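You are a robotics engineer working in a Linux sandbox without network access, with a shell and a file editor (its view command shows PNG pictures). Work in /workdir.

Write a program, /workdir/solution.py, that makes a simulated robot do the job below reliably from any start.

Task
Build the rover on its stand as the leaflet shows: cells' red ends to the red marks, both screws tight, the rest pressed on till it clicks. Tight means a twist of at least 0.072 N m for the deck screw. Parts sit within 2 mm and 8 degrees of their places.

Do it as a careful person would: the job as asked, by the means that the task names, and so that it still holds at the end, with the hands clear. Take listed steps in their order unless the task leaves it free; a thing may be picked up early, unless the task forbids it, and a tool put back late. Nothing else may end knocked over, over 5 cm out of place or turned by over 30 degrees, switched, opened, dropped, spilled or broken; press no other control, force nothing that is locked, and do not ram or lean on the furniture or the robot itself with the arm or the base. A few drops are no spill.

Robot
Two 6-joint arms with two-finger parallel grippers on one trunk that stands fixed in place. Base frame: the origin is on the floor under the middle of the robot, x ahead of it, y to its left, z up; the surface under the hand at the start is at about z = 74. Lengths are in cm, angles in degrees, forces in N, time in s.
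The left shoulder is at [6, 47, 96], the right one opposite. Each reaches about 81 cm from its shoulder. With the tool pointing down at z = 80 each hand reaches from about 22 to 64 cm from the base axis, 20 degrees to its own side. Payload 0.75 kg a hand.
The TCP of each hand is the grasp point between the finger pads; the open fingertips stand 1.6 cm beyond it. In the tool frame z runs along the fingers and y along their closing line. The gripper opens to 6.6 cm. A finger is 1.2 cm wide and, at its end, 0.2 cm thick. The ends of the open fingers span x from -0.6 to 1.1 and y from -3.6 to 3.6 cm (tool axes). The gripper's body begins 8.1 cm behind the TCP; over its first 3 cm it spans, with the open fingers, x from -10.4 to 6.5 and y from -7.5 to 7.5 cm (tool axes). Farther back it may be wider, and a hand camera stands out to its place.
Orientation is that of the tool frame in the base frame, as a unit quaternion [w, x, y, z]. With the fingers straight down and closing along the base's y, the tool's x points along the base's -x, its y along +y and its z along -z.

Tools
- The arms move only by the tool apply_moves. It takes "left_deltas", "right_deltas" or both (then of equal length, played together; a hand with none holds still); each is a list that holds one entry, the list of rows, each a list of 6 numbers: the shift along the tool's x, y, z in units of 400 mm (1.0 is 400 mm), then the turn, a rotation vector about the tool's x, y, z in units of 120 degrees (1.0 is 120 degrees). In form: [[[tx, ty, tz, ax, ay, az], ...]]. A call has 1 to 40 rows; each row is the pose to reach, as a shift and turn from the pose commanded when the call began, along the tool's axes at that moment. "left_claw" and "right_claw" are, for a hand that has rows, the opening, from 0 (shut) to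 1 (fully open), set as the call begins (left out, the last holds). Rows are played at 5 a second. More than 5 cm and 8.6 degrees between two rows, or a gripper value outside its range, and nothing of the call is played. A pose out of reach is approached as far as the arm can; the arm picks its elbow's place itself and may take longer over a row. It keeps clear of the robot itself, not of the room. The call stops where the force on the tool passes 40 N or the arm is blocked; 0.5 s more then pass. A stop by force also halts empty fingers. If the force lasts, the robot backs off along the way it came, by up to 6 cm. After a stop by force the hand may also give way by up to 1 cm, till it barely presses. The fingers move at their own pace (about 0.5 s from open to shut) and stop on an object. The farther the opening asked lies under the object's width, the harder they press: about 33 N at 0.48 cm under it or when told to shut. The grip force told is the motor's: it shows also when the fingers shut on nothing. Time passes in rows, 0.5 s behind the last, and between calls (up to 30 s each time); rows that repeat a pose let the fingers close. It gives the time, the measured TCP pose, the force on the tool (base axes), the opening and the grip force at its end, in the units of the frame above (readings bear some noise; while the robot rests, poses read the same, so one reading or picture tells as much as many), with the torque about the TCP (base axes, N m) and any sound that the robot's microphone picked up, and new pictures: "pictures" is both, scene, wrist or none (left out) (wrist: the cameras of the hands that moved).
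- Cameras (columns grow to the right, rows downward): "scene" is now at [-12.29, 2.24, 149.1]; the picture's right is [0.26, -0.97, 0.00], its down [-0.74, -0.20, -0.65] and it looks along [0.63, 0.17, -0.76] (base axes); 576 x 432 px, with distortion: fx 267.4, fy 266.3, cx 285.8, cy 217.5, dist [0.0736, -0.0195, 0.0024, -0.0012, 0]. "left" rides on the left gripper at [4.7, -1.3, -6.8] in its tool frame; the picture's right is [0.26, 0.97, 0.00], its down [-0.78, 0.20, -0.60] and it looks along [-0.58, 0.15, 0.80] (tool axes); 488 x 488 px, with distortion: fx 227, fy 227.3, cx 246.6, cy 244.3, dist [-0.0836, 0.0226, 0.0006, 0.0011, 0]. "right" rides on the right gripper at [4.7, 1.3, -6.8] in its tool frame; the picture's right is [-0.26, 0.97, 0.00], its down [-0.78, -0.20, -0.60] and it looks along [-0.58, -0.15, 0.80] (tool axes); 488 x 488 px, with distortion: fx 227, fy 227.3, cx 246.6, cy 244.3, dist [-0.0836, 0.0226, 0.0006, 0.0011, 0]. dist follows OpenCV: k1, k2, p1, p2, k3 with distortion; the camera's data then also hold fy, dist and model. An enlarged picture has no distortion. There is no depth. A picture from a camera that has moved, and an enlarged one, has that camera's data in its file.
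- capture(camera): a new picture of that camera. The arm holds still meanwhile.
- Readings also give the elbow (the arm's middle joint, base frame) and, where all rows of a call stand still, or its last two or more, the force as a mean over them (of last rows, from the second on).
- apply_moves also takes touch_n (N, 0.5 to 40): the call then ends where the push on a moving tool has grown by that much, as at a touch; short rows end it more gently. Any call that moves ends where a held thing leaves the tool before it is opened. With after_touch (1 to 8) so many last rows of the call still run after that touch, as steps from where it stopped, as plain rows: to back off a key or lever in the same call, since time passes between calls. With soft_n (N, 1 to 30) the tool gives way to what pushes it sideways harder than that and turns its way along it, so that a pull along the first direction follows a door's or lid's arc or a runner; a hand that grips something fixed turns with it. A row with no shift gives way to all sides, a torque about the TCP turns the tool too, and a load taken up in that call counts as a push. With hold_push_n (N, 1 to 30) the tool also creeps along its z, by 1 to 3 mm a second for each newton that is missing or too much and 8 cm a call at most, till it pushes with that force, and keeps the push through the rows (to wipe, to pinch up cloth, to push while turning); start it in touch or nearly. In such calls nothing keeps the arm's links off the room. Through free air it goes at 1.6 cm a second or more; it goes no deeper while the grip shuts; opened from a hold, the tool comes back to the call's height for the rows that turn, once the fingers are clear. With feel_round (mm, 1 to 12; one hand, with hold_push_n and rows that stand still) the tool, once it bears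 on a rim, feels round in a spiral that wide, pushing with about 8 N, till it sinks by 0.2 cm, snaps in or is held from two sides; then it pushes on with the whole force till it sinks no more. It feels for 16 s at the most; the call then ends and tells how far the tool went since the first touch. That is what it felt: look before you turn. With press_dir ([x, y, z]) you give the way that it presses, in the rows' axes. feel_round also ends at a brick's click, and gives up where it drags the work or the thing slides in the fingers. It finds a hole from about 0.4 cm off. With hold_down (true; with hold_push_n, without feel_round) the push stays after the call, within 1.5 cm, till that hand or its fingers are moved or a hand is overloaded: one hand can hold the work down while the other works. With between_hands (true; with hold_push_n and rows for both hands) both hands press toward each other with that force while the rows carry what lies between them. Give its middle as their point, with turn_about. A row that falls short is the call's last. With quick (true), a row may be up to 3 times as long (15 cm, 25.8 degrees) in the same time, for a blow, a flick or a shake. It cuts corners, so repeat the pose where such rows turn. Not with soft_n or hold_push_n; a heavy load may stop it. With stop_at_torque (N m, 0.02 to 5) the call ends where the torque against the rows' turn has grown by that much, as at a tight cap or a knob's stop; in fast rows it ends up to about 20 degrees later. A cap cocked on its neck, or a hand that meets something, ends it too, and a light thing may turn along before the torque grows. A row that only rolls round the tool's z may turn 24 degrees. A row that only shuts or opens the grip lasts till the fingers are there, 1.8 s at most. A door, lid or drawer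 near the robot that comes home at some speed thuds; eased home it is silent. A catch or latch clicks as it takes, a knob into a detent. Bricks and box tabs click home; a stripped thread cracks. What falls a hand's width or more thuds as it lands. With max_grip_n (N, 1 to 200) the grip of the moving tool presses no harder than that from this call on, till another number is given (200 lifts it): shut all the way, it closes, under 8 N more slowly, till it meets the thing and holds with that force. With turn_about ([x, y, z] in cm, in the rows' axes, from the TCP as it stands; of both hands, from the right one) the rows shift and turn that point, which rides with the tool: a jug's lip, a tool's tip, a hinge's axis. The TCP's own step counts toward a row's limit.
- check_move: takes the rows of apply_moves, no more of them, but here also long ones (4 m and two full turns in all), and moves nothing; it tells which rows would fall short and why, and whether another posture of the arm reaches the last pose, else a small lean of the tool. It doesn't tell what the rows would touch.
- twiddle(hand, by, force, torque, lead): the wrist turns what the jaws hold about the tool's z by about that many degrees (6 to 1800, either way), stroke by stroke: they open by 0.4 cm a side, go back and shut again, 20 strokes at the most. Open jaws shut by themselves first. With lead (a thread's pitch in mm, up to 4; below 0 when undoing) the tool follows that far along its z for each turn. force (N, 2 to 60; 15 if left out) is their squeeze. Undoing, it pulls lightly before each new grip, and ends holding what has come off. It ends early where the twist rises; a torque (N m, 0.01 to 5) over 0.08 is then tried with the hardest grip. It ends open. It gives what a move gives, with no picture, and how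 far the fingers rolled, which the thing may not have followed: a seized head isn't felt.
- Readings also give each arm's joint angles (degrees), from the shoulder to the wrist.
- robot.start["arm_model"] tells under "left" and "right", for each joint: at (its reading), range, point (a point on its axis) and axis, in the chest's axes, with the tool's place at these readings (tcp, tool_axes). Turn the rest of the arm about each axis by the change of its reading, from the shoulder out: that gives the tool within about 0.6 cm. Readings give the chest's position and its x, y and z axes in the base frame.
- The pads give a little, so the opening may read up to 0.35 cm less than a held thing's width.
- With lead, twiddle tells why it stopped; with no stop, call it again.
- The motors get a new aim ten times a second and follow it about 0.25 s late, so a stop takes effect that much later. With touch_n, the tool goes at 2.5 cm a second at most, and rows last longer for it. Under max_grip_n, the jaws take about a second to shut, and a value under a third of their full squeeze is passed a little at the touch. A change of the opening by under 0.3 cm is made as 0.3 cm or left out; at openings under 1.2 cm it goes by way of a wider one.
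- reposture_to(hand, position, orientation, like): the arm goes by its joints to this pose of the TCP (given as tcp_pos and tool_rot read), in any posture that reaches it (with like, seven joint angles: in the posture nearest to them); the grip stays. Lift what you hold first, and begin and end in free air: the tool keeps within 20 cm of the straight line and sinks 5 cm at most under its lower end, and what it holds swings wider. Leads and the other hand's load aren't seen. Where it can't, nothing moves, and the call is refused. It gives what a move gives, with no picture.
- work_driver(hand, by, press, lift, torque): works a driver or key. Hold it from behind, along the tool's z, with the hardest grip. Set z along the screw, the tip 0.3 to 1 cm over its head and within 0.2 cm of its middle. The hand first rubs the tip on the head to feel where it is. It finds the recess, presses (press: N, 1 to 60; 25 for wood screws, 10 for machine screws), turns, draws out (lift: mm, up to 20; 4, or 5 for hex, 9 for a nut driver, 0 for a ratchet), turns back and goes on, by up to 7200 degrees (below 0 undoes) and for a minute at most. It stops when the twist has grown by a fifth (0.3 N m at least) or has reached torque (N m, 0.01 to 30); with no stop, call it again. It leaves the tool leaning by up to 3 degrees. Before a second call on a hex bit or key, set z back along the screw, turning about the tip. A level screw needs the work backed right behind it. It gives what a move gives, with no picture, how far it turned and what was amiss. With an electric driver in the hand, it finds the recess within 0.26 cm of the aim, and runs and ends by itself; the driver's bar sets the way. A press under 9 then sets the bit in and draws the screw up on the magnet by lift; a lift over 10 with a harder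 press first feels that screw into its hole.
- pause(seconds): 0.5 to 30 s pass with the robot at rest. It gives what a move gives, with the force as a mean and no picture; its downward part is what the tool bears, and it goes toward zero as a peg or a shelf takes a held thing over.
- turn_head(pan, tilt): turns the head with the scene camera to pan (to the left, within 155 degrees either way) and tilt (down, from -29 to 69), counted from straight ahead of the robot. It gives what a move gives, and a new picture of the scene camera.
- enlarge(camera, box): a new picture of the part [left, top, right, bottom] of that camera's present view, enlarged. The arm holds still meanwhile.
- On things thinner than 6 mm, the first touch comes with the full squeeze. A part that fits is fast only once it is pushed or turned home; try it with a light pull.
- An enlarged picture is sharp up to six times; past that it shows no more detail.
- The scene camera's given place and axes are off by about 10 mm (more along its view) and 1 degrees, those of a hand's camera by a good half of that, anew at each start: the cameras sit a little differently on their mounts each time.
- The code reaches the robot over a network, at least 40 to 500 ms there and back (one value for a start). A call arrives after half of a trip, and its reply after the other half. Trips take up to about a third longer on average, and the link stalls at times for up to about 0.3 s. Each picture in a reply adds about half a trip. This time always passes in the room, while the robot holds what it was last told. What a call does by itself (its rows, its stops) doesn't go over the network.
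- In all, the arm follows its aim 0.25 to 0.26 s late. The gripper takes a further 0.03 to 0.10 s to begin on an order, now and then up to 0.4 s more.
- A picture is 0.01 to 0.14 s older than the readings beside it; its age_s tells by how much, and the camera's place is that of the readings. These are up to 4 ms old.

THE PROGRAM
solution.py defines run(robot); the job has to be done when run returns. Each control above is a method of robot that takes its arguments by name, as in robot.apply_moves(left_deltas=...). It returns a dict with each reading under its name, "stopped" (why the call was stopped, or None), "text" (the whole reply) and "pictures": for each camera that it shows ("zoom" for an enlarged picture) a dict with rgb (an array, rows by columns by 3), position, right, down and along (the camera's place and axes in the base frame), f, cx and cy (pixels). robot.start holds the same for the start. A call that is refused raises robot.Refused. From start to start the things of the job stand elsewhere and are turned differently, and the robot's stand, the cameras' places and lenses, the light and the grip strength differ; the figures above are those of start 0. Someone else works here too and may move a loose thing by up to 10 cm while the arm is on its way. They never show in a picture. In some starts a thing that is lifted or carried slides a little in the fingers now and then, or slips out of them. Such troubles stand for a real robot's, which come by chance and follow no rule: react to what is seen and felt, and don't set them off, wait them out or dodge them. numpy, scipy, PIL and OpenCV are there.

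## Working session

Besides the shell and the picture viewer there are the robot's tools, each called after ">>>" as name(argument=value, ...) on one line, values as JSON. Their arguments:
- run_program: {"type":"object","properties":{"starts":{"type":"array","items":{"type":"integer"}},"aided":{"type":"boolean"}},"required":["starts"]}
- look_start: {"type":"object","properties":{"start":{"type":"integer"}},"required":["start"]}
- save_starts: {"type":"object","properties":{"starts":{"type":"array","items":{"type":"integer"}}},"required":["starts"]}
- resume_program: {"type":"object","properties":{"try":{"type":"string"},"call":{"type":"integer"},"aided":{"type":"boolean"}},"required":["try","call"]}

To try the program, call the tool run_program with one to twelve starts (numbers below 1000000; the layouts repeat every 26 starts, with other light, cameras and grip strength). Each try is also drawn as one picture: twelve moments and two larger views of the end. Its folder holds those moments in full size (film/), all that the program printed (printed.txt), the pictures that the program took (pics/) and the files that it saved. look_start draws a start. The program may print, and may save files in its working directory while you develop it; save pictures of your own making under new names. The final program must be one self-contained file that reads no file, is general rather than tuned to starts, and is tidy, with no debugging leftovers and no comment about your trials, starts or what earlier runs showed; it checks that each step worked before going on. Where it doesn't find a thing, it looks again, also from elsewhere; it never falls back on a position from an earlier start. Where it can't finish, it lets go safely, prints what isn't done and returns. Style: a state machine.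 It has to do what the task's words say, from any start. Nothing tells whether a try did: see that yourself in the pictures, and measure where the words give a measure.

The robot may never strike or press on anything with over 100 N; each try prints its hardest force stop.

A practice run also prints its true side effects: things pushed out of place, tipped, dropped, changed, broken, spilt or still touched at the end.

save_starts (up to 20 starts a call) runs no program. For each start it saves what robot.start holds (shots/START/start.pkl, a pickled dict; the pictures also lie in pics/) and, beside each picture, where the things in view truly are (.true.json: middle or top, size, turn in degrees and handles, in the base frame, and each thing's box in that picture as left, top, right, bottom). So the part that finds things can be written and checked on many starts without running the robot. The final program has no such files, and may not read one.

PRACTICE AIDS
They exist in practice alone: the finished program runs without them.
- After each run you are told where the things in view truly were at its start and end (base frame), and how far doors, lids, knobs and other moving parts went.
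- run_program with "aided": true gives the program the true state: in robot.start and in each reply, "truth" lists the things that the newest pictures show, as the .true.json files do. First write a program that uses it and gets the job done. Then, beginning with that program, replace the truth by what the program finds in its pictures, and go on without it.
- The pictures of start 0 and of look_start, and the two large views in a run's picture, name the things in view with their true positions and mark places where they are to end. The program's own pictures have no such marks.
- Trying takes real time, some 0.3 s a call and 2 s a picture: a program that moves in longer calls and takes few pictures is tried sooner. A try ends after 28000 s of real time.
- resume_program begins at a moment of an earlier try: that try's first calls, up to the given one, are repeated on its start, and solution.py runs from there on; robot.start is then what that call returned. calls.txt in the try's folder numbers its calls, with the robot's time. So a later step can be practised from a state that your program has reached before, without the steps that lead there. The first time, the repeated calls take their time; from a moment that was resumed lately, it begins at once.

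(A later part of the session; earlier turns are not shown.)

```bash
cd /workdir; cat src/g_plan*
```

```text
# ---------------------------------------------------------------- planning how to handle a part

class Seat:
    """Where a part belongs on the rover, and how it gets there: along a way, of which the stroke lies in the fit.

    It is pressed at a spot of its frame, or poked at some; with a span, the fingers open that far and grip it there anew.
    If the fit leaves no room for the fingers, the part drops the last bit."""

    def __init__(self, kind, t, stroke, spot, way=-EZ, lean=(0, 0, 0), drop=0.0, pokes=None, span=0):
        self.kind, self.pose, self.stroke, self.way, self.thrust = kind, t, stroke, way, way + lean
        self.goal, self.spot, self.pokes = shift(*-drop * way) @ t, np.array(spot, float), pokes or [spot]
        self.span = span
        self.clicks = kind not in ("motor", "cell", "deck", "screw")
        self.tips_rover = kind in ("motor", "clip", "bumper", "deck", "screw", "antenna", "wheel")
        self.burden = self.thrust * (19 if self.clicks else 8)  # N

    def rocks(self, force):
        """Turns that help the part home. One that is pressed from the side is not rocked in a way that lifts its mate."""
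        sizes = abs(self.pose[:3, :3]) @ (SHAPES[self.kind].high - SHAPES[self.kind].low)
        return [sign * axis * np.clip(14 / abs(sizes @ np.cross(axis, self.way)), 1.3, force / 4.5)
                for axis in ((EX, EY) if self.way[2] else (EZ,)) for sign in (-1, 1)]


SEATS = [Seat("motor", shift(3.6, 3.975, 1.125), 0.8, (0, 0.2, 1.125)),
         Seat("motor", shift(-3.6, 3.975, 1.125) @ spin(0, 180, 0), 0.8, (0, 0.2, -1.125)),
         *[Seat("clip", shift(3.6 * side, 2.2, 0), 2.3, (0, 0, 2.7), lean=(0, -0.1, 0), pokes=[(0, 0, 2.7), (0.5 * side, 0, 2.7)])
           for side in (1, -1)],
         Seat("cell", shift(0, -1.0, 0.925) @ spin(0, 0, 180), 0.4, (0, 0, 0.925), drop=0.45),
         Seat("cell", shift(0, -4.1, 0.925), 0.4, (0, 0, 0.925), drop=0.45),
         Seat("bumper", shift(0, -6.4, 0), 0.95, (0, -0.6, 0.6), lean=(0, 0.15, 0), span=1.4),
         Seat("deck", shift(0, 0, DECK_TOP), 0.85, (0, 0.5, 0)),
         *[Seat("screw", shift(x, y, DECK_TOP + SCREW_RISE), 0.8, (0, 0, 0.41)) for x, y in SCREW_HOLES],
         Seat("controller", shift(0, 0.89, DECK_TOP), 0.6, (0, 0, 1.17), lean=(0, -0.05, 0)),
         Seat("shield", shift(0, 0.6, DECK_TOP + 1.0), 0.6, (0, 0, 1.8), lean=(0, -0.05, 0)),
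         Seat("sonar", shift(0, -4.89, DECK_TOP), 0.7, (0, 0.13, 3.12), lean=(0, 0.15, 0)),
         Seat("antenna", shift(0, 5.08, DECK_TOP), 0.8, (0, 0, 6.0)),
         Seat("red dome", shift(2, -3.1, DECK_TOP), 0.7, (0, 0, 2.0)),
         Seat("green dome", shift(-2, -3.1, DECK_TOP), 0.7, (0, 0, 2.0)),
         *[Seat("wheel", spin(0, 90 - 90 * side, 0) @ shift(5.55, 5.95, 1.125 * side), 1.1, (1.88, 0, 0), -side * EX,
                (0, 0, -0.25)) for side in (1, -1)]]

# Spots of parts, in their frames, on which a hand can hold the rover down.
HOLDS = {"chassis": [(x, y, 0) for x in (-4.35, 4.35) for y in (-3.7, -2.5, -0.8, 0.3)],
         "deck": [(x, y, 0) for x, y in ((-0.7, -2.5), (0.7, -2.5), (0, -2.9), (-1.6, -1.7), (1.6, -1.7), (0, -0.2))],
         "shield": [(0, -0.35, 1.8)]}

# For each kind: the middle of a grip, the line on which the fingers close, the width there, and how poor a grip it is.
DOME_GRIPS = [((0, 0, 1.1), EX, 1.3, 0), ((0, 0, 1.0), EZ, 2.0, 1.5)]
GRIPS = {
    "motor": [((0, y, z), EX, 1.87, abs(y - 0.1)) for y in (0.1, 0.8, -1.6) for z in (0.35, -0.35)]
    + [((0, 0.1, 0), EZ, 2.25, 0.5)],
    "clip": [((0, 0, 1.9), EX, 3.4, 0), ((0, 0, 2.45), EY, 1.2, 0.3)] + [((x, 0, 1.35), EZ, 2.7, 1.5) for x in (-1.5, 1.5)],
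    "cell": [((x, 0, 0), EY, 1.85, 0.5 * abs(x)) for x in (0, -1, 1, -2.2, 2.2)],
    "bumper": [((x, -1.27, 1.2), EY, 0.625, 1) for x in (-0.17, 0.17, -2.4, 2.4)]
    + [((x, -0.44, 0.7), EY, 2.28, 0) for x in (-4.2, 4.2)] + [((x, 0.1, 0.7), EX, 1.4, 0.7) for x in (-4.2, 4.2)],
    "deck": [((0, y, -0.3), EX, 5.79, 0.5 * abs(y - 0.3)) for y in (0.3, -1.2, 1.8, -3.5, 4.1)],
    "screw": [((0, 0, 0.2), EX, 0.9, 0), ((0, 0, -0.43), EZ, 1.68, 2.5)],
    "controller": [((0, y, 0.65), EX, 3.8, 0.6 * abs(y)) for y in (0, -1.5, 1.5)] + [((0, 0, 0.65), EY, 5.6, 0.7)],
    "shield": [((0, 0, 0.75), EX, 3.4, 0), ((0, 0, 1.1), EY, 3.52, 0.3)],
    "sonar": [((0, 0, 0.6), EX, 2.78, 0), ((0, 0.13, 1.9), EX, 4.5, 0.4), ((0, 0.13, 1.56), EZ, 3.12, 1.5)],
    "red dome": DOME_GRIPS, "green dome": DOME_GRIPS,
    "antenna": [((0, 0, 1.1), EX, 1.57, 0), ((0, 0, 2.7), EX, 0.55, 3)],
    "wheel": [((0.93, 0, 0), EY, 5.2, 0), ((0.94, 0, 1.3), EX, 1.88, 1.0)]}
BITES = ((0, 0.25, 0), (0, 0.55, 0.2), (0, 0.02, 0.8), (0.25, 0.2, 0.5), (-0.25, 0.2, 0.5))  # sideways, deep, how poor
ROLLING = ("cell", "antenna", "red dome", "green dome")  # these shoot out of a shallow bite
SIGHT = unit((-4.4, 0, 8.5))  # from a hand's camera to its fingertips, in their frame
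PICK_SLACK, RELEASE_SLACK, HELD_GIVE, APPROACH = 1.1, 0.5, 0.12, 4.0
RELAY_COST, AWKWARD, STRAY_FORCE, STRAY_SLOPE = 5.0, 9.0, 3.5, 0.25
DRIVER_WIDTH, DRIVER_LIFT, DRIVER_WEIGHT = 4.2, 7.5, 3.0


def symmetries(kind):
    if kind in ROUND:
        return np.array([spin(*ROUND[kind] * angle) for angle in range(0, 360, 15)])
    return np.array([spin(0, 0, angle) for angle in ((0, 180) if kind in ("clip", "shield") else (0,))])


class Grasps:
    """Ways to hold a kind of part, as poses of the fingertips in the part's frame.

    Each has a width, a cost, and a depth by which the fingers may seem to cut into other things."""

    def __init__(self, kind, poses, widths, costs, gives):
        self.kind, self.poses, self.widths, self.costs, self.gives = kind, poses, widths, costs, gives

    def around(self, t):
        """The poses (symmetry, grasp) of the fingertips on a part at a pose."""
        return t @ symmetries(self.kind)[:, None] @ self.poses

    def with_that_of(self, arm):
        return Grasps(self.kind, np.vstack([self.poses, inv(arm.held())[None]]), np.r_[self.widths, arm.opening + 0.1],
                      np.r_[self.costs, 0], np.r_[self.gives, HELD_GIVE])

    def likeness(self, grasp):
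        """How alike each of the grasps is to another, from 0 to 1."""
        apart = np.linalg.norm(self.poses[:, :3, 3] - grasp[:3, 3], axis=1)
        return np.exp(-apart - 3 * np.linalg.norm(self.poses[:, :3, 2] - grasp[:3, 2], axis=1))


@functools.cache
def grasps_of(kind):
    found = []
    for middle, across, width, poor in GRIPS[kind]:
        base = pose(np.c_[np.roll(across, -1), across, np.roll(across, 1)], middle)
        for flip, angle, (side, deep, worse) in itertools.product((0, 180), range(0, 360, 10), BITES):
            tips = base @ spin(0, angle, 0) @ spin(0, 0, flip) @ shift(side, 0, deep)
            if kind in ROLLING and not across @ ROUND[kind]:
                worse += 2.5 * ramp(1 - (deep + 0.5 * abs(tips[:3, 2] @ ROUND[kind])) / 0.25)
            found.append((tips, width, poor + worse, 0.03))
    columns = [np.array(column) for column in zip(*found)]
    if kind in ("screw", "antenna"):  # seen along their axes, these don't show how they sit
        columns[2] += 3 * ramp((abs(columns[0][:, 2, :3] @ SIGHT) - 0.7) / 0.25)
    keep = gaps([Thing(kind, np.eye(4))], *hand_spheres(columns[0], columns[1] + 0.1)).min(1) > -0.03
    return Grasps(kind, *[column[keep] for column in columns])


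def way_in(tips):
    """The way on which fingertips come down to their poses: half along the fingers, half from above."""
    return APPROACH * unit(tips[..., :3, 2] - EZ)


def backed(tips, way):
    out = tips.copy()
    out[..., :3, 3] -= way
    return out


def over_table(tips, opening):
    """How high the lowest corner of the fingertips is over the table."""
    return tips[..., 2, 3] - 0.5 * abs(tips[..., 2, 0]) - (opening / 2 + 0.15) * abs(tips[..., 2, 1]) - TABLE_TOP


def shortfall(room, wanted, weight):
    return np.where(room < 0, np.inf, weight * ramp(1 - room / wanted) ** 2)


def hand_costs(arm, tips, openings, things, lead_in, gives=0.03, slack=0.0):
    """How awkward it is for an arm to work at poses (..., 4, 4) of its fingertips; infinite where it can't.

    The hand comes and goes on its usual way, and also on a lead-in, with the fingers closer by the slack."""
    shape, tips = tips.shape[:-2], tips.reshape(-1, 4, 4)
    openings, gives = (np.broadcast_to(values, shape).ravel() for values in (openings, gives))
    if len(tips) > 5000:
        halves = zip(*(np.array_split(values, 2) for values in (tips, openings, gives)))
        return np.concatenate([hand_costs(arm, t, wide, things, lead_in, give, slack) for t, wide, give in halves]).reshape(shape)
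    costs = np.full(len(tips), np.inf)
    lowest = over_table(tips, openings) + gives
    body = (tips[:, 2, :3] @ HAND_SPHERES[:, :3].T - HAND_SPHERES[:, 3]).min(1) + tips[:, 2, 3] - TABLE_TOP
    live = np.nonzero((lowest > 0) & (body > 0))[0]
    ways = [way_in(tips[live]), np.broadcast_to(lead_in, (len(live), 3))]
    joints = arm.solve(np.array([tips[live]] + [backed(tips[live], way) for way in ways]))
    margin = joint_margin(joints).min(0)
    found = (shortfall(margin, 12, 3) + shortfall(margin, 4, 8) + shortfall(lowest[live], 0.2, 1.5)
             + shortfall(body[live] - 0.4, 1.7, 4) + 0.6 * (1 + tips[live, 2, 2])
             + 4 * ramp((0.8 - tips[live, 2, :3] @ unit(arm.mount[:3, 3])) / 0.5) ** 2)
    if things:
        some = np.nonzero(found < np.inf)[0]
        room = np.inf
        for way, closer in zip(ways, (0, slack)):
            centres, radii = arm.spheres(joints[0, some], openings[live[some]] - closer, False)
            for share in (0, 0.2, 0.5, 1):
                room = np.minimum(room, gaps(things, centres - way[some, None] * share, radii))
        found[some] += (shortfall(room[:, radii == 0].min(1) + gives[live[some]], 0.4, 5)
                        + shortfall(room[:, radii > 0].min(1) - 0.2, 1.9, 7))
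    costs[live] = found
    return costs.reshape(shape)


def easiest(arms, tips, openings, penalties, things, lead_in=-2.5 * EZ):
    """Of many poses of the fingertips the least awkward one for any of some arms, as cost, arm and index."""
    best, (openings, penalties) = (np.inf, None, None), np.broadcast_arrays(openings, penalties, tips[:, 0, 0])[:2]
    for arm in arms:
        costs = hand_costs(arm, tips, openings, (), lead_in) + penalties
        for some in np.array_split(np.argsort(costs), len(costs) // 300 + 1):
            if costs[some[0]] >= best[0]:
                break
            found = hand_costs(arm, tips[some], openings[some], things, lead_in) + penalties[some]
            if found.min() < best[0]:
                best = found.min(), arm, some[found.argmin()]
    return best


class Options:
    """For each arm and grasp, the cheapest of some variants of a pose of the fingertips.

    Obstacles are taken into account only for those that come into question."""

    def __init__(self, bench, tips, openings, penalties, gives, things, lead_in=-2.5 * EZ, slack=0.0):
        self.bench, self.tips, self.things, self.lead_in, self.slack = bench, tips, things, lead_in, slack
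        self.openings, self.penalties, self.gives = (np.broadcast_to(values, tips.shape[:2]) for values in (
            np.minimum(openings, FULL_OPENING), penalties, gives))
        self.all = np.array([hand_costs(arm, tips, self.openings, (), lead_in, gives) for arm in bench.arms]) + penalties
        self.costs, self.checked, self.extra = self.all.min(1), np.zeros(self.all.shape, bool), np.zeros(self.all.shape)

    def check(self, side, grasp, rest):
        """Whether the best variant of a grasp was checked already; if not, the most promising options now are."""
        if self.checked[side, self.all[side, :, grasp].argmin(), grasp]:
            return True
        promise = np.where(self.checked[side], np.inf, self.all[side] + rest)
        promise[self.all[side, :, grasp].argmin(), grasp] = -1
        order = np.argsort(promise.ravel())[:60]
        some = np.unravel_index(order[promise.ravel()[order] < np.inf], promise.shape)
        self.all[side][some] = self.penalties[some] + self.extra[side][some] + hand_costs(
            self.bench.arms[side], self.tips[some], self.openings[some], self.things, self.lead_in, self.gives[some],
            self.slack)
        self.checked[side][some], self.costs = True, self.all.min(1)
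        return False

    def disfavour(self, side, tips, cost):
        """Gives an extra cost to the options with an arm's fingertips near a pose. False if they had it already."""
        alike = np.linalg.norm((self.tips - tips)[..., :3, :] * [1, 1, 1, 0.3], axis=(2, 3)) < 0.6
        more = np.maximum(cost * alike - self.extra[side], 0)
        self.extra[side] += more
        self.all[side] += more
        self.costs = self.all.min(1)
        return more.any()

    def chosen(self, side, grasp):
        variant = self.all[side, :, grasp].argmin()
        return self.tips[variant, grasp], self.openings[variant, grasp]


def pick_options(bench, part, grasps, shunned, things):
    """The grasps on a lying part, also askew: it then turns into line as the fingers close."""
    straight = grasps.around(part.pose)
    tips, askew = [], np.repeat([0, -12, 12, -24, 24], len(straight))[:, None]
    for angle in askew[::len(straight), 0]:
        tips.append(straight.copy())
        tips[-1][..., :3, :3] = turn(0, 0, angle) @ straight[..., :3, :3]
    tips = np.concatenate(tips)
    penalties = grasps.costs + abs(askew) / 6 + 8 * tips[..., 2, 1] ** 2 + 2 * sum(map(grasps.likeness, shunned))
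    return Options(bench, tips, grasps.widths + PICK_SLACK + abs(askew) * (0.02 + 0.008 * grasps.widths), penalties,
                   grasps.gives, things)


def pick_cost(bench, part, things):
    """How awkward it is to get any proper grasp on a part among things."""
    options = pick_options(bench, part, grasps_of(part.kind), (), things)
    while options.costs.min() < np.inf and not options.check(*np.unravel_index(options.costs.argmin(), options.costs.shape), 0):
        pass
    return options.costs.min()


def holding_options(bench, arm, grasps):
    """The one option of an arm that holds a part already, by the last of the grasps."""
    options = Options(bench, grasps.around(arm.tips() @ arm.held())[:1], arm.opening, np.inf, 0, ())
    options.checked[:], options.costs[bench.arms.index(arm), -1] = True, 0
    return options


def free_places(bench, part, count):
    """Places on the table that are well clear of everything else, spread out and near to the arms."""
    places = np.array(list(itertools.product(np.arange(24, 56.0), np.arange(-50, 51.0), [TABLE_TOP + 0.6])))
    places = places[bench.inside(places) > 0.5 * part.shape.radius - 2]
    room = gaps(bench.things([part]), places, most=7.0)
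    chosen = []
    while len(chosen) < count and len(places):
        best = (room - 0.05 * places[:, 0] - 0.03 * abs(places[:, 1])).argmax()
        chosen.append(places[best] - 0.6 * EZ)
        apart = np.linalg.norm(places - places[best], axis=1) > 8
< truncated lines 263-316 >
...                           grasps.costs + risk + (3 - room) / 4, grasps.gives, others))

    def cheapest(self):
        """The cheapest chain of pickings and settings down, each as options, arm, grasp and the cost of the rest."""
        costs = np.array([stop.costs for stop in self.stops])
        onward = [np.r_[0, np.full(len(costs) - 1, np.inf)]]
        for _ in range(2 if len(costs) > 1 else 0):
            carried = (costs + onward[-1][:, None, None]).min(0)
            onward.append(np.r_[0, RELAY_COST + (costs[1:] + carried).min((1, 2))])
        moves, source = [], self.picks
        for later in onward[::-1]:
            options = costs + later[:, None, None]
            total = source.costs + options.min(0)
            if total.min() == np.inf:
                return None
            side, grasp = np.unravel_index(total.argmin(), total.shape)
            stop = self.stops[options[:, side, grasp].argmin()]
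            moves += [(source, side, grasp, options.min(0)[side]), (stop, side, grasp, source.costs[side])]
            if stop is self.stops[0]:
                return moves
            source = stop


class Shift:
    """A plan to pinch a part anyhow and put it down at a free place, where it is easier to get at."""

    def __init__(self, bench, part, holder=None):
        self.part, self.width, self.direct = part, None, False
        if holder:
            self.cost, self.arm, tips, self.opening = 0, holder, holder.tips(), holder.opening + PICK_SLACK
            part.pose = tips @ holder.held()
        else:
            self.cost, self.arm, tips, self.opening = self.pinch(bench, part, bench.things())
        places, others = free_places(bench, part, 9), bench.things([part])
        if self.cost == np.inf or not places:
            self.cost = np.inf
            return
        self.pick = self.grasp = inv(part.pose) @ tips
        to_plumb = Rotation.align_vectors([-EZ], [tips[:3, 2]])[0].as_rotvec(degrees=True)
        for share in (0, 0.33, 0.67, 1):
            tipped = spin(*share * to_plumb) @ part.pose
            points = apply(tipped, part.shape.hull)
            foot = np.r_[points.mean(0)[:2], min(points[:, 2].min(), over_table(tipped @ self.grasp, self.opening) + TABLE_TOP)]
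            goals = np.array([shift(*place) @ spin(0, 0, yaw) @ shift(*-foot) @ tipped
                              for place in places for yaw in range(0, 360, 10)])
            room = np.array([gaps(others, apply(t, part.shape.hull)).min() for t in goals])
            cost, _, best = easiest([self.arm], goals @ self.grasp, self.opening, shortfall(room - 0.5, 2.5, 4), others)
            if cost < np.inf:
                self.goal = goals[best]
                return
        self.cost = np.inf

    @staticmethod
    def pinch(bench, part, things):
        """The least awkward of many pinches on the middles of a part's pieces, as cost, arm, pose and opening."""
        random, sizes = bench.random, np.diff(part.shape.bounds, axis=1)[:, 0]
        middles = np.vstack([(part.shape.bounds.mean(1) + share * sizes * np.eye(3)[sizes.argmax(1)])[sizes.min(1) > 0.3]
                             for share in (0, 0, -0.25, 0.25)])[:1 if part.kind == "screw" else None]
        neighbours = [other for other in bench.loose if other is not part and other in things]
        deep, wide = (0.48, 0.22) if part.kind == "screw" else (0.45, 0.45) if part.kind in ROUND else (0.3, 0.3)
        low, high = np.array([(-180, 115, -35, -0.3, 0.1, 1.3), (360, 180, 35, 0.3, 0.55, FULL_OPENING)])

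        def poses(choices):
            """Each choice holds three angles, two depths of the bite, the opening, a half turn and a piece."""
            tips = np.tile(np.eye(4), (len(choices), 1, 1))
            tips[:, :3, :3] = Rotation.from_euler("ZYZ", choices[:, :3] + choices[:, 6:7] * EZ, degrees=True).as_matrix()
            tips[:, :3, 3] = apply(part.pose, choices[:, 7:]) + (tips[:, :3, [0, 2]] @ choices[:, 3:5, None])[..., 0]
            return tips

        def best_of(arm, choices):
            tips = poses(choices)
            across = abs(tips[:, :3, 1] @ part.pose[:3, :3])
            if part.kind in ROUND:
                across = np.c_[across @ ROUND[part.kind] * (part.shape.radius < 2.5),
                               np.linalg.norm(across * (1 - ROUND[part.kind]), axis=1)]
            bite = np.minimum(choices[:, 4] / deep, (0.55 - abs(choices[:, 3])) / wide)
            jaws = tips[:, :3, 3] + np.linspace(-0.5, 0.5, 7)[:, None, None] * choices[:, 5:6] * tips[:, :3, 1]
            sights = part.centre + np.arange(2, 9.0)[:, None, None] * unit((tips @ arm.mount)[:, :3, 3] - part.centre)
            penalties = (8 * (1 - across.max(1)) + 8 * tips[:, 2, 1] ** 2 + 0.5 * (choices[:, 5] - 2)
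                         + (30 if part.kind in ROUND else 7) * ramp(1 - bite) ** 2
                         + 16 * (0.5 - gaps(neighbours, jaws, most=0.5).min(0))
                         + 8 * np.minimum(0.7 - gaps(neighbours, sights, most=0.7).min(0), 0.7)
                         + 0.3 * np.linalg.norm(choices[:, 7:] - part.shape.centre, axis=1))
            cost, _, best = easiest([arm], tips, choices[:, 5], penalties, things)
            return cost, choices[best or 0]

        def drawn_by_lot(count):
            return np.c_[random.uniform(low, high, (count, 6)), random.choice((0, 180), count), random.choice(middles, count)]

        found = []
        for arm in bench.arms:
            choices = drawn_by_lot(30000)
            margins = joint_margin(arm.solve(poses(choices)))
            angles = random.choice(choices[margins >= min(-4, np.quantile(margins, 0.98)), :3], len(choices))
            cost, choice = best_of(arm, np.c_[angles, choices[:, 3:]])
            for scale in (1, 0.6, 0.3, 0.15) * int(cost < np.inf):
                choices = np.tile(choice, (1500, 1))
                choices[1:, :6] += scale * random.normal(0, (12, 6, 10, 0.15, 0.1, 0.5), (1499, 6))
                choices[:, :6] = np.clip(choices[:, :6], low, high)
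                cost, choice = best_of(arm, choices)
            found.append((cost, arm, poses(choice[None])[0], choice[5]))
        return min(found, key=lambda option: option[0])


def shift_plan(bench, part):
    """The best plan to shift a part, or, if that makes it much easier, first one that is in the way."""
    plan = Shift(bench, part)
    for other in sorted(bench.loose, key=lambda other: norm(other.centre - part.centre)):
        if plan.cost > AWKWARD and other is not part and norm(other.centre - part.centre) < 20 and other.shifts < 2:
            if Shift.pinch(bench, part, bench.things([other]))[0] + 3 < plan.cost:
                first = Shift(bench, other)
                if first.cost < plan.cost:
                    return first
    return plan


def best_plan(bench, parts, seat, shunned=()):
    """The best plan for any of some like parts; grasps like the shunned ones are avoided."""
    best = min((Plan(bench, part, seat, False, shunned) for part in parts), key=lambda plan: plan.cost)
    if best.cost > RELAY_COST + 3:
        best = min([best] + [Plan(bench, part, seat, True, shunned) for part in parts], key=lambda plan: plan.cost)
    for part in parts:
        if best.cost == np.inf:
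            holder = next((arm for arm in bench.arms if arm.load is part), None)
            best = Shift(bench, part, holder) if holder else shift_plan(bench, part)
    return best


def pressing_pose(arms, points, penalties, way, things):
    """The easiest pose of shut fingertips that press along a way on one of some points, as cost, arm, pose and point."""
    angles = np.array(list(itertools.product(range(0, 360, 20), (0, 14, 28, 40, 50, 60), range(0, 360, 30))))
    tips = np.tile(np.eye(4), (len(angles), 1, 1))
    tips[:, :3, :3] = (Rotation.align_vectors([way], [EZ])[0] * Rotation.from_euler("ZYZ", angles, degrees=True)).as_matrix()
    tips[:, :3, 3] = -np.clip(3 * tips[:, :3, 0] @ way, -0.5, 0.5)[:, None] * tips[:, :3, 0]
    awkward = angles[:, 1] ** 2 / 900 + 3 * abs(tips[:, :3, 1] @ way)
    placed = np.concatenate([shift(*point) @ tips for point in points])
    cost, arm, best = easiest(arms, backed(placed, 0.45 * way), 0, np.add.outer(penalties, awkward).ravel(), things, 2 * way)
    return (cost, arm, placed[best], best // len(tips)) if arm else (cost, None, None, None)


def holding_spots(bench):
    return np.array([apply(thing.pose, spot) for thing in bench.fitted for spot in HOLDS.get(thing.kind, ())])


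def holding_pose(bench, arm, poses, opening, place, force):
    """Where and how hard the other hand holds the rover down while an arm goes through some poses and presses at a place.

    The force, in the rover's frame, may stray; it must not tip the rover over any edge of what the stand bears."""
    spots, place = holding_spots(bench), apply(inv(bench.rover), place)
    outward, reach = BORNE[:, :2], BORNE[:, 2]
    forces = force + STRAY_FORCE * np.vstack([normals(force), -normals(force)])
    moments = ((place[2] + 0.3) * forces[:, :2] @ outward.T - forces[:, 2:] * (outward @ place[:2] - reach)).max(0)
    local = apply(inv(bench.rover), spots)
    levers = reach - local[:, :2] @ outward.T - STRAY_SLOPE * (local[:, 2:] + 0.3)
    needed = np.maximum(moments / np.maximum(levers, 0.3), 0).max(1)
    things = bench.things() + [thing for tips in poses + [backed(poses[-1], way_in(poses[-1]))]
                               for thing in obstacles(arm, arm.solve(tips), opening)]
    _, helper, tips, best = pressing_pose([arm.partner], spots, needed / 3 + 6 * ramp(0.6 - levers.min(1)), -EZ, things)
    return (tips, np.clip(needed[best] + 5, 10, 22)) if helper else (None, 0)


def clamping_poses(bench, arm, seat):
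    """Poses in which an arm grips the middle of the bumper's bar, one finger midway between the posts, as cost and pose."""
    things, tilts = [thing for thing in bench.things() if thing.kind != seat.kind], np.arange(-5, 16, 2.5)
    for yaw in (0, 180):
        tips = np.array([bench.rover @ seat.pose @ shift(0, -1.27, 3.2) @ spin(0, 0, yaw) @ spin(0, 180 - tilt, 0)
                         @ shift(0.19, 0, 2.2) for tilt in tilts])
        cost, _, best = easiest([arm], tips, seat.span, abs(tilts - 5) / 5, things)
        yield cost, tips[best or 0]


def poking_pose(bench, seat, spot):
    """The arm and the pose with which to press on a spot of a part, best so that the other hand can hold the rover."""
    found, way = [], bench.rover[:3, :3] @ seat.way
    for arm in bench.arms:
        for cost, tips in clamping_poses(bench, arm, seat) if seat.span else [
                pressing_pose([arm], [spot], [0], way, bench.things())[::2]]:
            if cost < np.inf:
                unheld = seat.tips_rover and holding_pose(bench, arm, [tips], seat.span, spot, seat.burden)[0] is None
                found.append((cost + 14 * unheld + bench.random.random(), arm, tips))
    return min(found, key=lambda option: option[0], default=(0, None, None))[1:]


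def driving_pose(bench, arm, grasp, head, start):
    """The easiest pose of the driver with its bit on a screw's head for an arm that comes from some joints, and its cost.

    The wrist should not swing the driver about on the way, and the elbow should stay bent."""
    poses = np.array([shift(*head) @ spin(0, 0, yaw) for yaw in range(0, 360, 5)])
    joints = np.nan_to_num(arm.solve(poses @ grasp))
    penalties = (abs(joints - start)[:, 3:].max(1) / 70) ** 2 + 2 * ramp((65 - joints[:, 2]) / 30) ** 2
    cost, _, best = easiest([arm], poses @ grasp, DRIVER_WIDTH, penalties, bench.things([bench.driver]))
    return poses[best or 0], cost


def berths(bench, part):
    """Poses in which the driver can lie on the table, with its x down, and how poor each is; it should be away from a part."""
    turns = np.array([spin(0, 0, yaw) @ spin(0, 90, 0) @ shift(0, 0, -15) for yaw in range(0, 360, 10)])
    poses = np.concatenate([shift(x, y, TABLE_TOP + DRIVER_WIDTH / 2) @ turns for x in range(26, 56, 2) for y in range(-40, 41, 2)])
    along = np.arange(0, 21, 2)[:, None]
    axes = poses[:, :3, 3] + along[..., None] * poses[:, :3, 2]
    room = np.minimum(gaps(bench.things([bench.driver]), axes, np.where(along > 8, 2.5, 1)).min(0), bench.inside(axes[5:]).min(0) + 2)
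    costs = shortfall(room - 0.5, 2.5, 6) + 20 * ramp(1 - np.linalg.norm(axes - part.centre, axis=2).min(0) / 18)
    return poses[costs < np.inf], costs[costs < np.inf]


def laying_pose(bench, arm, grasp, poses, penalties):
    """The easiest of some berths for the driver, rolled so that a grasp is on top and the bar free, and its cost."""
    roll = 90 * round(np.degrees(np.arctan2(grasp[1, 2], grasp[0, 2])) / 90)
    if roll == -90 or not len(poses):
        return None, np.inf
    poses = poses @ spin(0, 0, -roll)
    far = np.linalg.norm((poses @ grasp)[:, :2, 3] - SHOULDER[arm.hand][:2], axis=1) / 20
    cost, _, best = easiest([arm], poses @ grasp, FULL_OPENING, penalties + far, bench.things([bench.driver]))
    return poses[best or 0], cost


def hidden_by_driver(bench, part):
    """Whether a part would be much easier to get at with the driver out of its holder."""
    if bench.driver.perched or norm(part.centre - bench.holder.centre) > 20:
        return False
    return Shift.pinch(bench, part, bench.things([bench.driver]))[0] + 5 < Shift.pinch(bench, part, bench.things())[0]


def driver_grasp(bench, heads, hidden):
    """An arm and a grasp on the driver's side with which it gets to the screws, and from which its camera sees the bit.

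    If a part is hidden by the driver, the grasp also serves to lay it down."""
    found, places = [], hidden and berths(bench, hidden)
    for arm, yaw, tilt, height, bite in itertools.product(bench.arms, range(0, 360, 90), range(40, 95, 10), (13.3, 15.3),
                                                          (0.9, 1.5)):
        grasp = shift(0, 0, height) @ spin(0, 0, yaw) @ spin(0, 180 - tilt, 0) @ spin(0, 0, 180) @ shift(0, 0, bite)
        eye = apply(grasp, arm.mount[:3, 3])
        cost = hand_costs(arm, (bench.driver.pose @ grasp)[None], FULL_OPENING, bench.things(), -DRIVER_LIFT * EZ)[0]
        cost += 8 * ramp((0.26 - abs(eye[:2]).max() / eye[2]) / 0.08) + (1.5 - bite)
        if bench.driver.perched:
            cost += hand_costs(arm, (bench.driver_home @ grasp)[None], FULL_OPENING, bench.things(), -DRIVER_LIFT * EZ)[0]
        if hidden and cost < np.inf:
            cost += laying_pose(bench, arm, grasp, *places)[1]
        driver = bench.driver.pose
        for head in heads:
            if cost < np.inf:
                driver, more = driving_pose(bench, arm, grasp, head, arm.solve(driver @ grasp))
                cost += more
        found.append((cost, arm, grasp))
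    cost, arm, grasp = min(found, key=lambda option: option[0])
    if cost == np.inf:
        raise Trouble("there is no way to bring the driver to the screws")
    return arm, grasp
```

```bash
cd /workdir; sed -n 260,320p src/g_plan.py; cat src/b_geom.py
```

```text
        best = (room - 0.05 * places[:, 0] - 0.03 * abs(places[:, 1])).argmax()
        chosen.append(places[best] - 0.6 * EZ)
        apart = np.linalg.norm(places - places[best], axis=1) > 8
        places, room = places[apart], room[apart]
    return chosen


class Plan:
    """The next move with a part: to its seat if one grasp will do for that, else to a place on the table."""

    def __init__(self, bench, part, seat, relays, shunned):
        self.part, self.cost, grasps = part, np.inf, grasps_of(part.kind)
        holder = next((arm for arm in bench.arms if arm.load is part), None)
        grasps = grasps.with_that_of(holder) if holder else grasps
        self.picks = (holding_options(bench, holder, grasps) if holder
                      else pick_options(bench, part, grasps, shunned, bench.things()))
        penalties = 2 * grasps.costs + 4 * sum(map(grasps.likeness, shunned))
        self.stops = [Options(bench, grasps.around(bench.rover @ seat.goal), grasps.widths + RELEASE_SLACK, penalties,
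                              grasps.gives, bench.things([part]), bench.rover[:3, :3] @ seat.way * (seat.stroke + 1.5),
                              RELEASE_SLACK)]
        if relays:
            self.add_stops(bench, grasps)
        for _ in range(300):
            moves = self.cheapest()
            if not moves or (all([options.check(side, grasp, rest) for options, side, grasp, rest in moves])
                             and self.leaves_room(bench, seat, *moves[-1][1:3])):
                break
        else:
            return
        if moves:
            (_, side, grasp, rest), (stop, *_) = moves[:2]
            self.arm, self.cost = bench.arms[side], self.picks.costs[side, grasp] + rest[grasp]
            self.grasp, self.width = grasps.poses[grasp], grasps.widths[grasp]
            tips, self.opening = self.picks.chosen(side, grasp)
            self.pick = inv(part.pose) @ tips
            self.goal, self.direct = stop.chosen(side, grasp)[0] @ inv(self.grasp), stop is self.stops[0]

    def leaves_room(self, bench, seat, side, grasp):
        """Whether a way of fitting the part stands; one that keeps the other hand from holding the rover gets dearer."""
        stop, (tips, opening) = self.stops[0], self.stops[0].chosen(side, grasp)
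        if not seat.tips_rover:
            return True
        hold, _ = holding_pose(bench, bench.arms[side], [backed(tips, stop.lead_in), tips], opening,
                               apply(bench.rover @ seat.pose, seat.spot), seat.burden)
        return hold is not None or not stop.disfavour(side, tips, 14 if seat.clicks else 7)

    def add_stops(self, bench, grasps):
        kind, others = self.part.kind, bench.things([self.part])
        for place in free_places(bench, self.part, 9):
            for rest, risk in TABLE_RESTS[kind]:
                for t in yawed(kind, [rest], place, 20):
                    room = gaps(others, apply(t, SHAPES[kind].hull)).min()
                    if room > 1:
                        tips = grasps.around(t)
                        tips = tips if upright(kind, t) or kind not in ROUND else tips[::12].copy()
                        self.stops.append(Options(bench, tips, grasps.widths + PICK_SLACK,
                                                  grasps.costs + risk + (3 - room) / 4, grasps.gives, others))

    def cheapest(self):
        """The cheapest chain of pickings and settings down, each as options, arm, grasp and the cost of the rest."""
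        costs = np.array([stop.costs for stop in self.stops])


# ---------------------------------------------------------------- solids

COLOURS = ("table", "black", "grey", "steel", "teal", "yellow", "orange", "red", "green", "sky", "navy", "wood", "shiny",
           "glitter")
TO_X, TO_Y = spin(0, 90, 0), spin(-90, 0, 0)  # these turn a solid's z axis into x and into y


def solid(points, colour, crease=50.0):
    """A convex solid in a list of its own. Edges flatter than the crease show only as outlines."""
    return [(np.array(points, float), colour, crease)]


def box(xs, ys, zs, colour, bevel=0.0):
    corners = np.array(list(itertools.product(xs, ys, zs)), float)
    if not bevel:
        return solid(corners, colour)
    inward = bevel * np.sign(corners.mean(0) - corners)
    return solid(np.vstack([corners + inward * (1 - axis) for axis in np.eye(3)]), colour)


def prism(outline, zs, colour):
    return solid([(x, y, z) for z in zs for x, y in outline], colour)


def lathe(profile, colour, at=(0, 0), sides=24):
    """A round solid about z from (radius, z) pairs."""
    a = np.arange(sides) * 2 * np.pi / sides
    grow = 2 / (1 + np.cos(np.pi / sides))
    return solid(np.vstack([np.c_[at[0] + grow * r * np.cos(a), at[1] + grow * r * np.sin(a), np.full(sides, z)]
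                            for r, z in profile]), colour)


def rod(radius, zs, colour, at=(0, 0), sides=16):
    return lathe([(radius, z) for z in zs], colour, at, sides)


def spot(radius, z, colour, at=(0, 0)):
    """A round mark, or the mouth of a hole."""
    return rod(radius, (z - 0.003, z + 0.003), colour, at)


def rounded(half_x, half_y, radius):
    """The outline of a rectangle with round corners."""
    a = np.radians([90 * k + step for k in range(4) for step in (0, 30, 60, 90)])
    signs = np.repeat([(1, 1), (-1, 1), (-1, -1), (1, -1)], 4, axis=0)
    return signs * [half_x - radius, half_y - radius] + radius * np.c_[np.cos(a), np.sin(a)]


def moved(t, solids):
    return [(apply(t, points), colour, crease) for points, colour, crease in solids]


def mirrored(solids, axis):
    """The solids and their mirror images."""
    return solids + moved(pose(np.diag(1 - 2 * np.eye(3)[axis])), solids)


def frame(centre, half_x, half_y, wall, height, colour):
    """Four walls round a pocket."""
    walls = mirrored(box((half_x, half_x + wall), (-half_y - wall, half_y + wall), (0, height), colour), 0)
    walls += mirrored(box((-half_x, half_x), (half_y, half_y + wall), (0, height), colour), 1)
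    return moved(shift(*centre, 0), walls)


class Shape:
    """A rigid thing of convex solids, with its faces and edges."""

    def __init__(self, solids):
        self.points = np.vstack([s[0] for s in solids])
        self.starts = np.cumsum([0] + [len(s[0]) for s in solids])[:-1]
        self.colours = np.array([COLOURS.index(s[1]) for s in solids])
        self.bounds = np.array([(s[0].min(0), s[0].max(0)) for s in solids])
        self.low, self.high = self.points.min(0), self.points.max(0)
        self.centre, self.radius = (self.low + self.high) / 2, norm(self.high - self.low) / 2
        self.planes, ends, normals, sharp = [], [], [], []
        for start, (points, _, crease) in zip(self.starts, solids):
            hull = ConvexHull(points)
            self.planes.append(np.unique(hull.equations.round(6) + 0.0, axis=0))
            face, corner = np.nonzero(hull.neighbors > np.arange(len(hull.neighbors))[:, None])
            pair = hull.equations[np.c_[face, hull.neighbors[face, corner]], :3]
            cos = (pair[:, 0] * pair[:, 1]).sum(1)
            real = cos < 0.9999
            ends.append(start + hull.simplices[face[:, None], (corner[:, None] + [1, 2]) % 3][real])
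            normals.append(pair[real])
            sharp.append(cos[real] < np.cos(np.radians(crease)))
        self.ends, self.normals, self.sharp = np.vstack(ends), np.vstack(normals), np.concatenate(sharp)

    def hull(self):
        """A few dozen points that are spread over the shape's edges."""
        a, b = self.points[self.ends[:, 0]], self.points[self.ends[:, 1]]
        points = np.vstack([a + (b - a) * share for share in np.linspace(0, 1, 9)])
        chosen, far = [], np.linalg.norm(points - self.centre, axis=1)
        for _ in range(48):
            chosen.append(points[far.argmax()])
            far = np.minimum(far, np.linalg.norm(points - chosen[-1], axis=1))
        return np.array(chosen)

    def field(self):
        """The signed distance on a grid round the shape: its origin, its pitch and its values."""
        pitch = np.maximum((self.high - self.low) / 130, 0.1)
        origin, reach = self.low - 0.8, 3.0 if self.radius < 10 else 8.0
        values = np.full(np.ceil((self.high - self.low + 1.6) / pitch).astype(int) + 1, reach, np.float32)
        for (low, high), planes in zip(self.bounds, self.planes):
            first = np.maximum((low - reach - origin) / pitch, 0).astype(int)
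            last = np.minimum((high + reach - origin) / pitch + 2, values.shape).astype(int)
            axes = np.ix_(*[np.float32(origin[k] + pitch[k] * np.arange(first[k], last[k])) for k in range(3)])
            out = np.sqrt(sum(np.maximum(np.maximum(np.float32(low[k]) - a, a - np.float32(high[k])), 0) ** 2
                              for k, a in enumerate(axes)))
            out[out == 0] = -reach
            for a, b, c, d in planes.astype(np.float32):
                np.maximum(out, a * axes[0] + b * axes[1] + d + c * axes[2], out=out)
            block = values[tuple(map(slice, first, last))]
            np.minimum(block, out, out=block)
        return origin, pitch, values

    def distance(self, points):
        """The signed distance of points (n, 3) from the shape, or a little less."""
        origin, pitch, values = self.field
        within = np.clip(points, self.low - 0.8, self.high + 0.8)
        near = ndimage.map_coordinates(values, ((within - origin) / pitch).T, order=1, mode="nearest")
        beyond = np.linalg.norm(points - within, axis=1)
        boxed = np.linalg.norm(points - np.clip(points, self.low, self.high), axis=1)
        return np.where(beyond > 0, np.maximum(np.hypot(near, beyond), boxed), near)


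def cast(things, rays):
    """What rays (x, y, 1) from a camera meet among (shape, pose in the camera's frame) pairs.

    Gives the inverse depth, the index of the thing (-1 for none), its colour and its normal."""
    count = len(rays)
    near, which, colour, normal = np.zeros(count), np.full(count, -1), np.full(count, -1), np.zeros((count, 3))
    rx, ry = rays[:, 0].copy(), rays[:, 1].copy()
    left, right, top, bottom = rx.min(), rx.max(), ry.min(), ry.max()
    for index, (shape, t) in enumerate(things):
        p = apply(t, shape.points)
        flat = p[:, :2] / np.maximum(p[:, 2:], 0.05)
        low, high = np.minimum.reduceat(flat, shape.starts), np.maximum.reduceat(flat, shape.starts)
        eye = inv(t)[:3, 3]
        for k in np.nonzero((high[:, 0] > left) & (low[:, 0] < right) & (high[:, 1] > top) & (low[:, 1] < bottom))[0]:
            some = np.nonzero((rx > low[k, 0]) & (rx < high[k, 0]) & (ry > low[k, 1]) & (ry < high[k, 1]))[0]
            planes = shape.planes[k]
            side = planes[:, :3] @ eye + planes[:, 3] + 1e-9
            front = side > 0
            if not len(some) or not front.any():
                continue
            n = planes[:, :3] @ t[:3, :3].T
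            w = rays[some] @ (n / -side[:, None]).T
            entry = w[:, front]
            face, depth = entry.argmin(1), entry.min(1)
            hit = (depth > w[:, ~front].max(1, initial=0.0)) & (depth > near[some])
            some = some[hit]
            near[some], which[some], colour[some], normal[some] = depth[hit], index, shape.colours[k], n[front][face[hit]]
    return near, which, colour, normal
```

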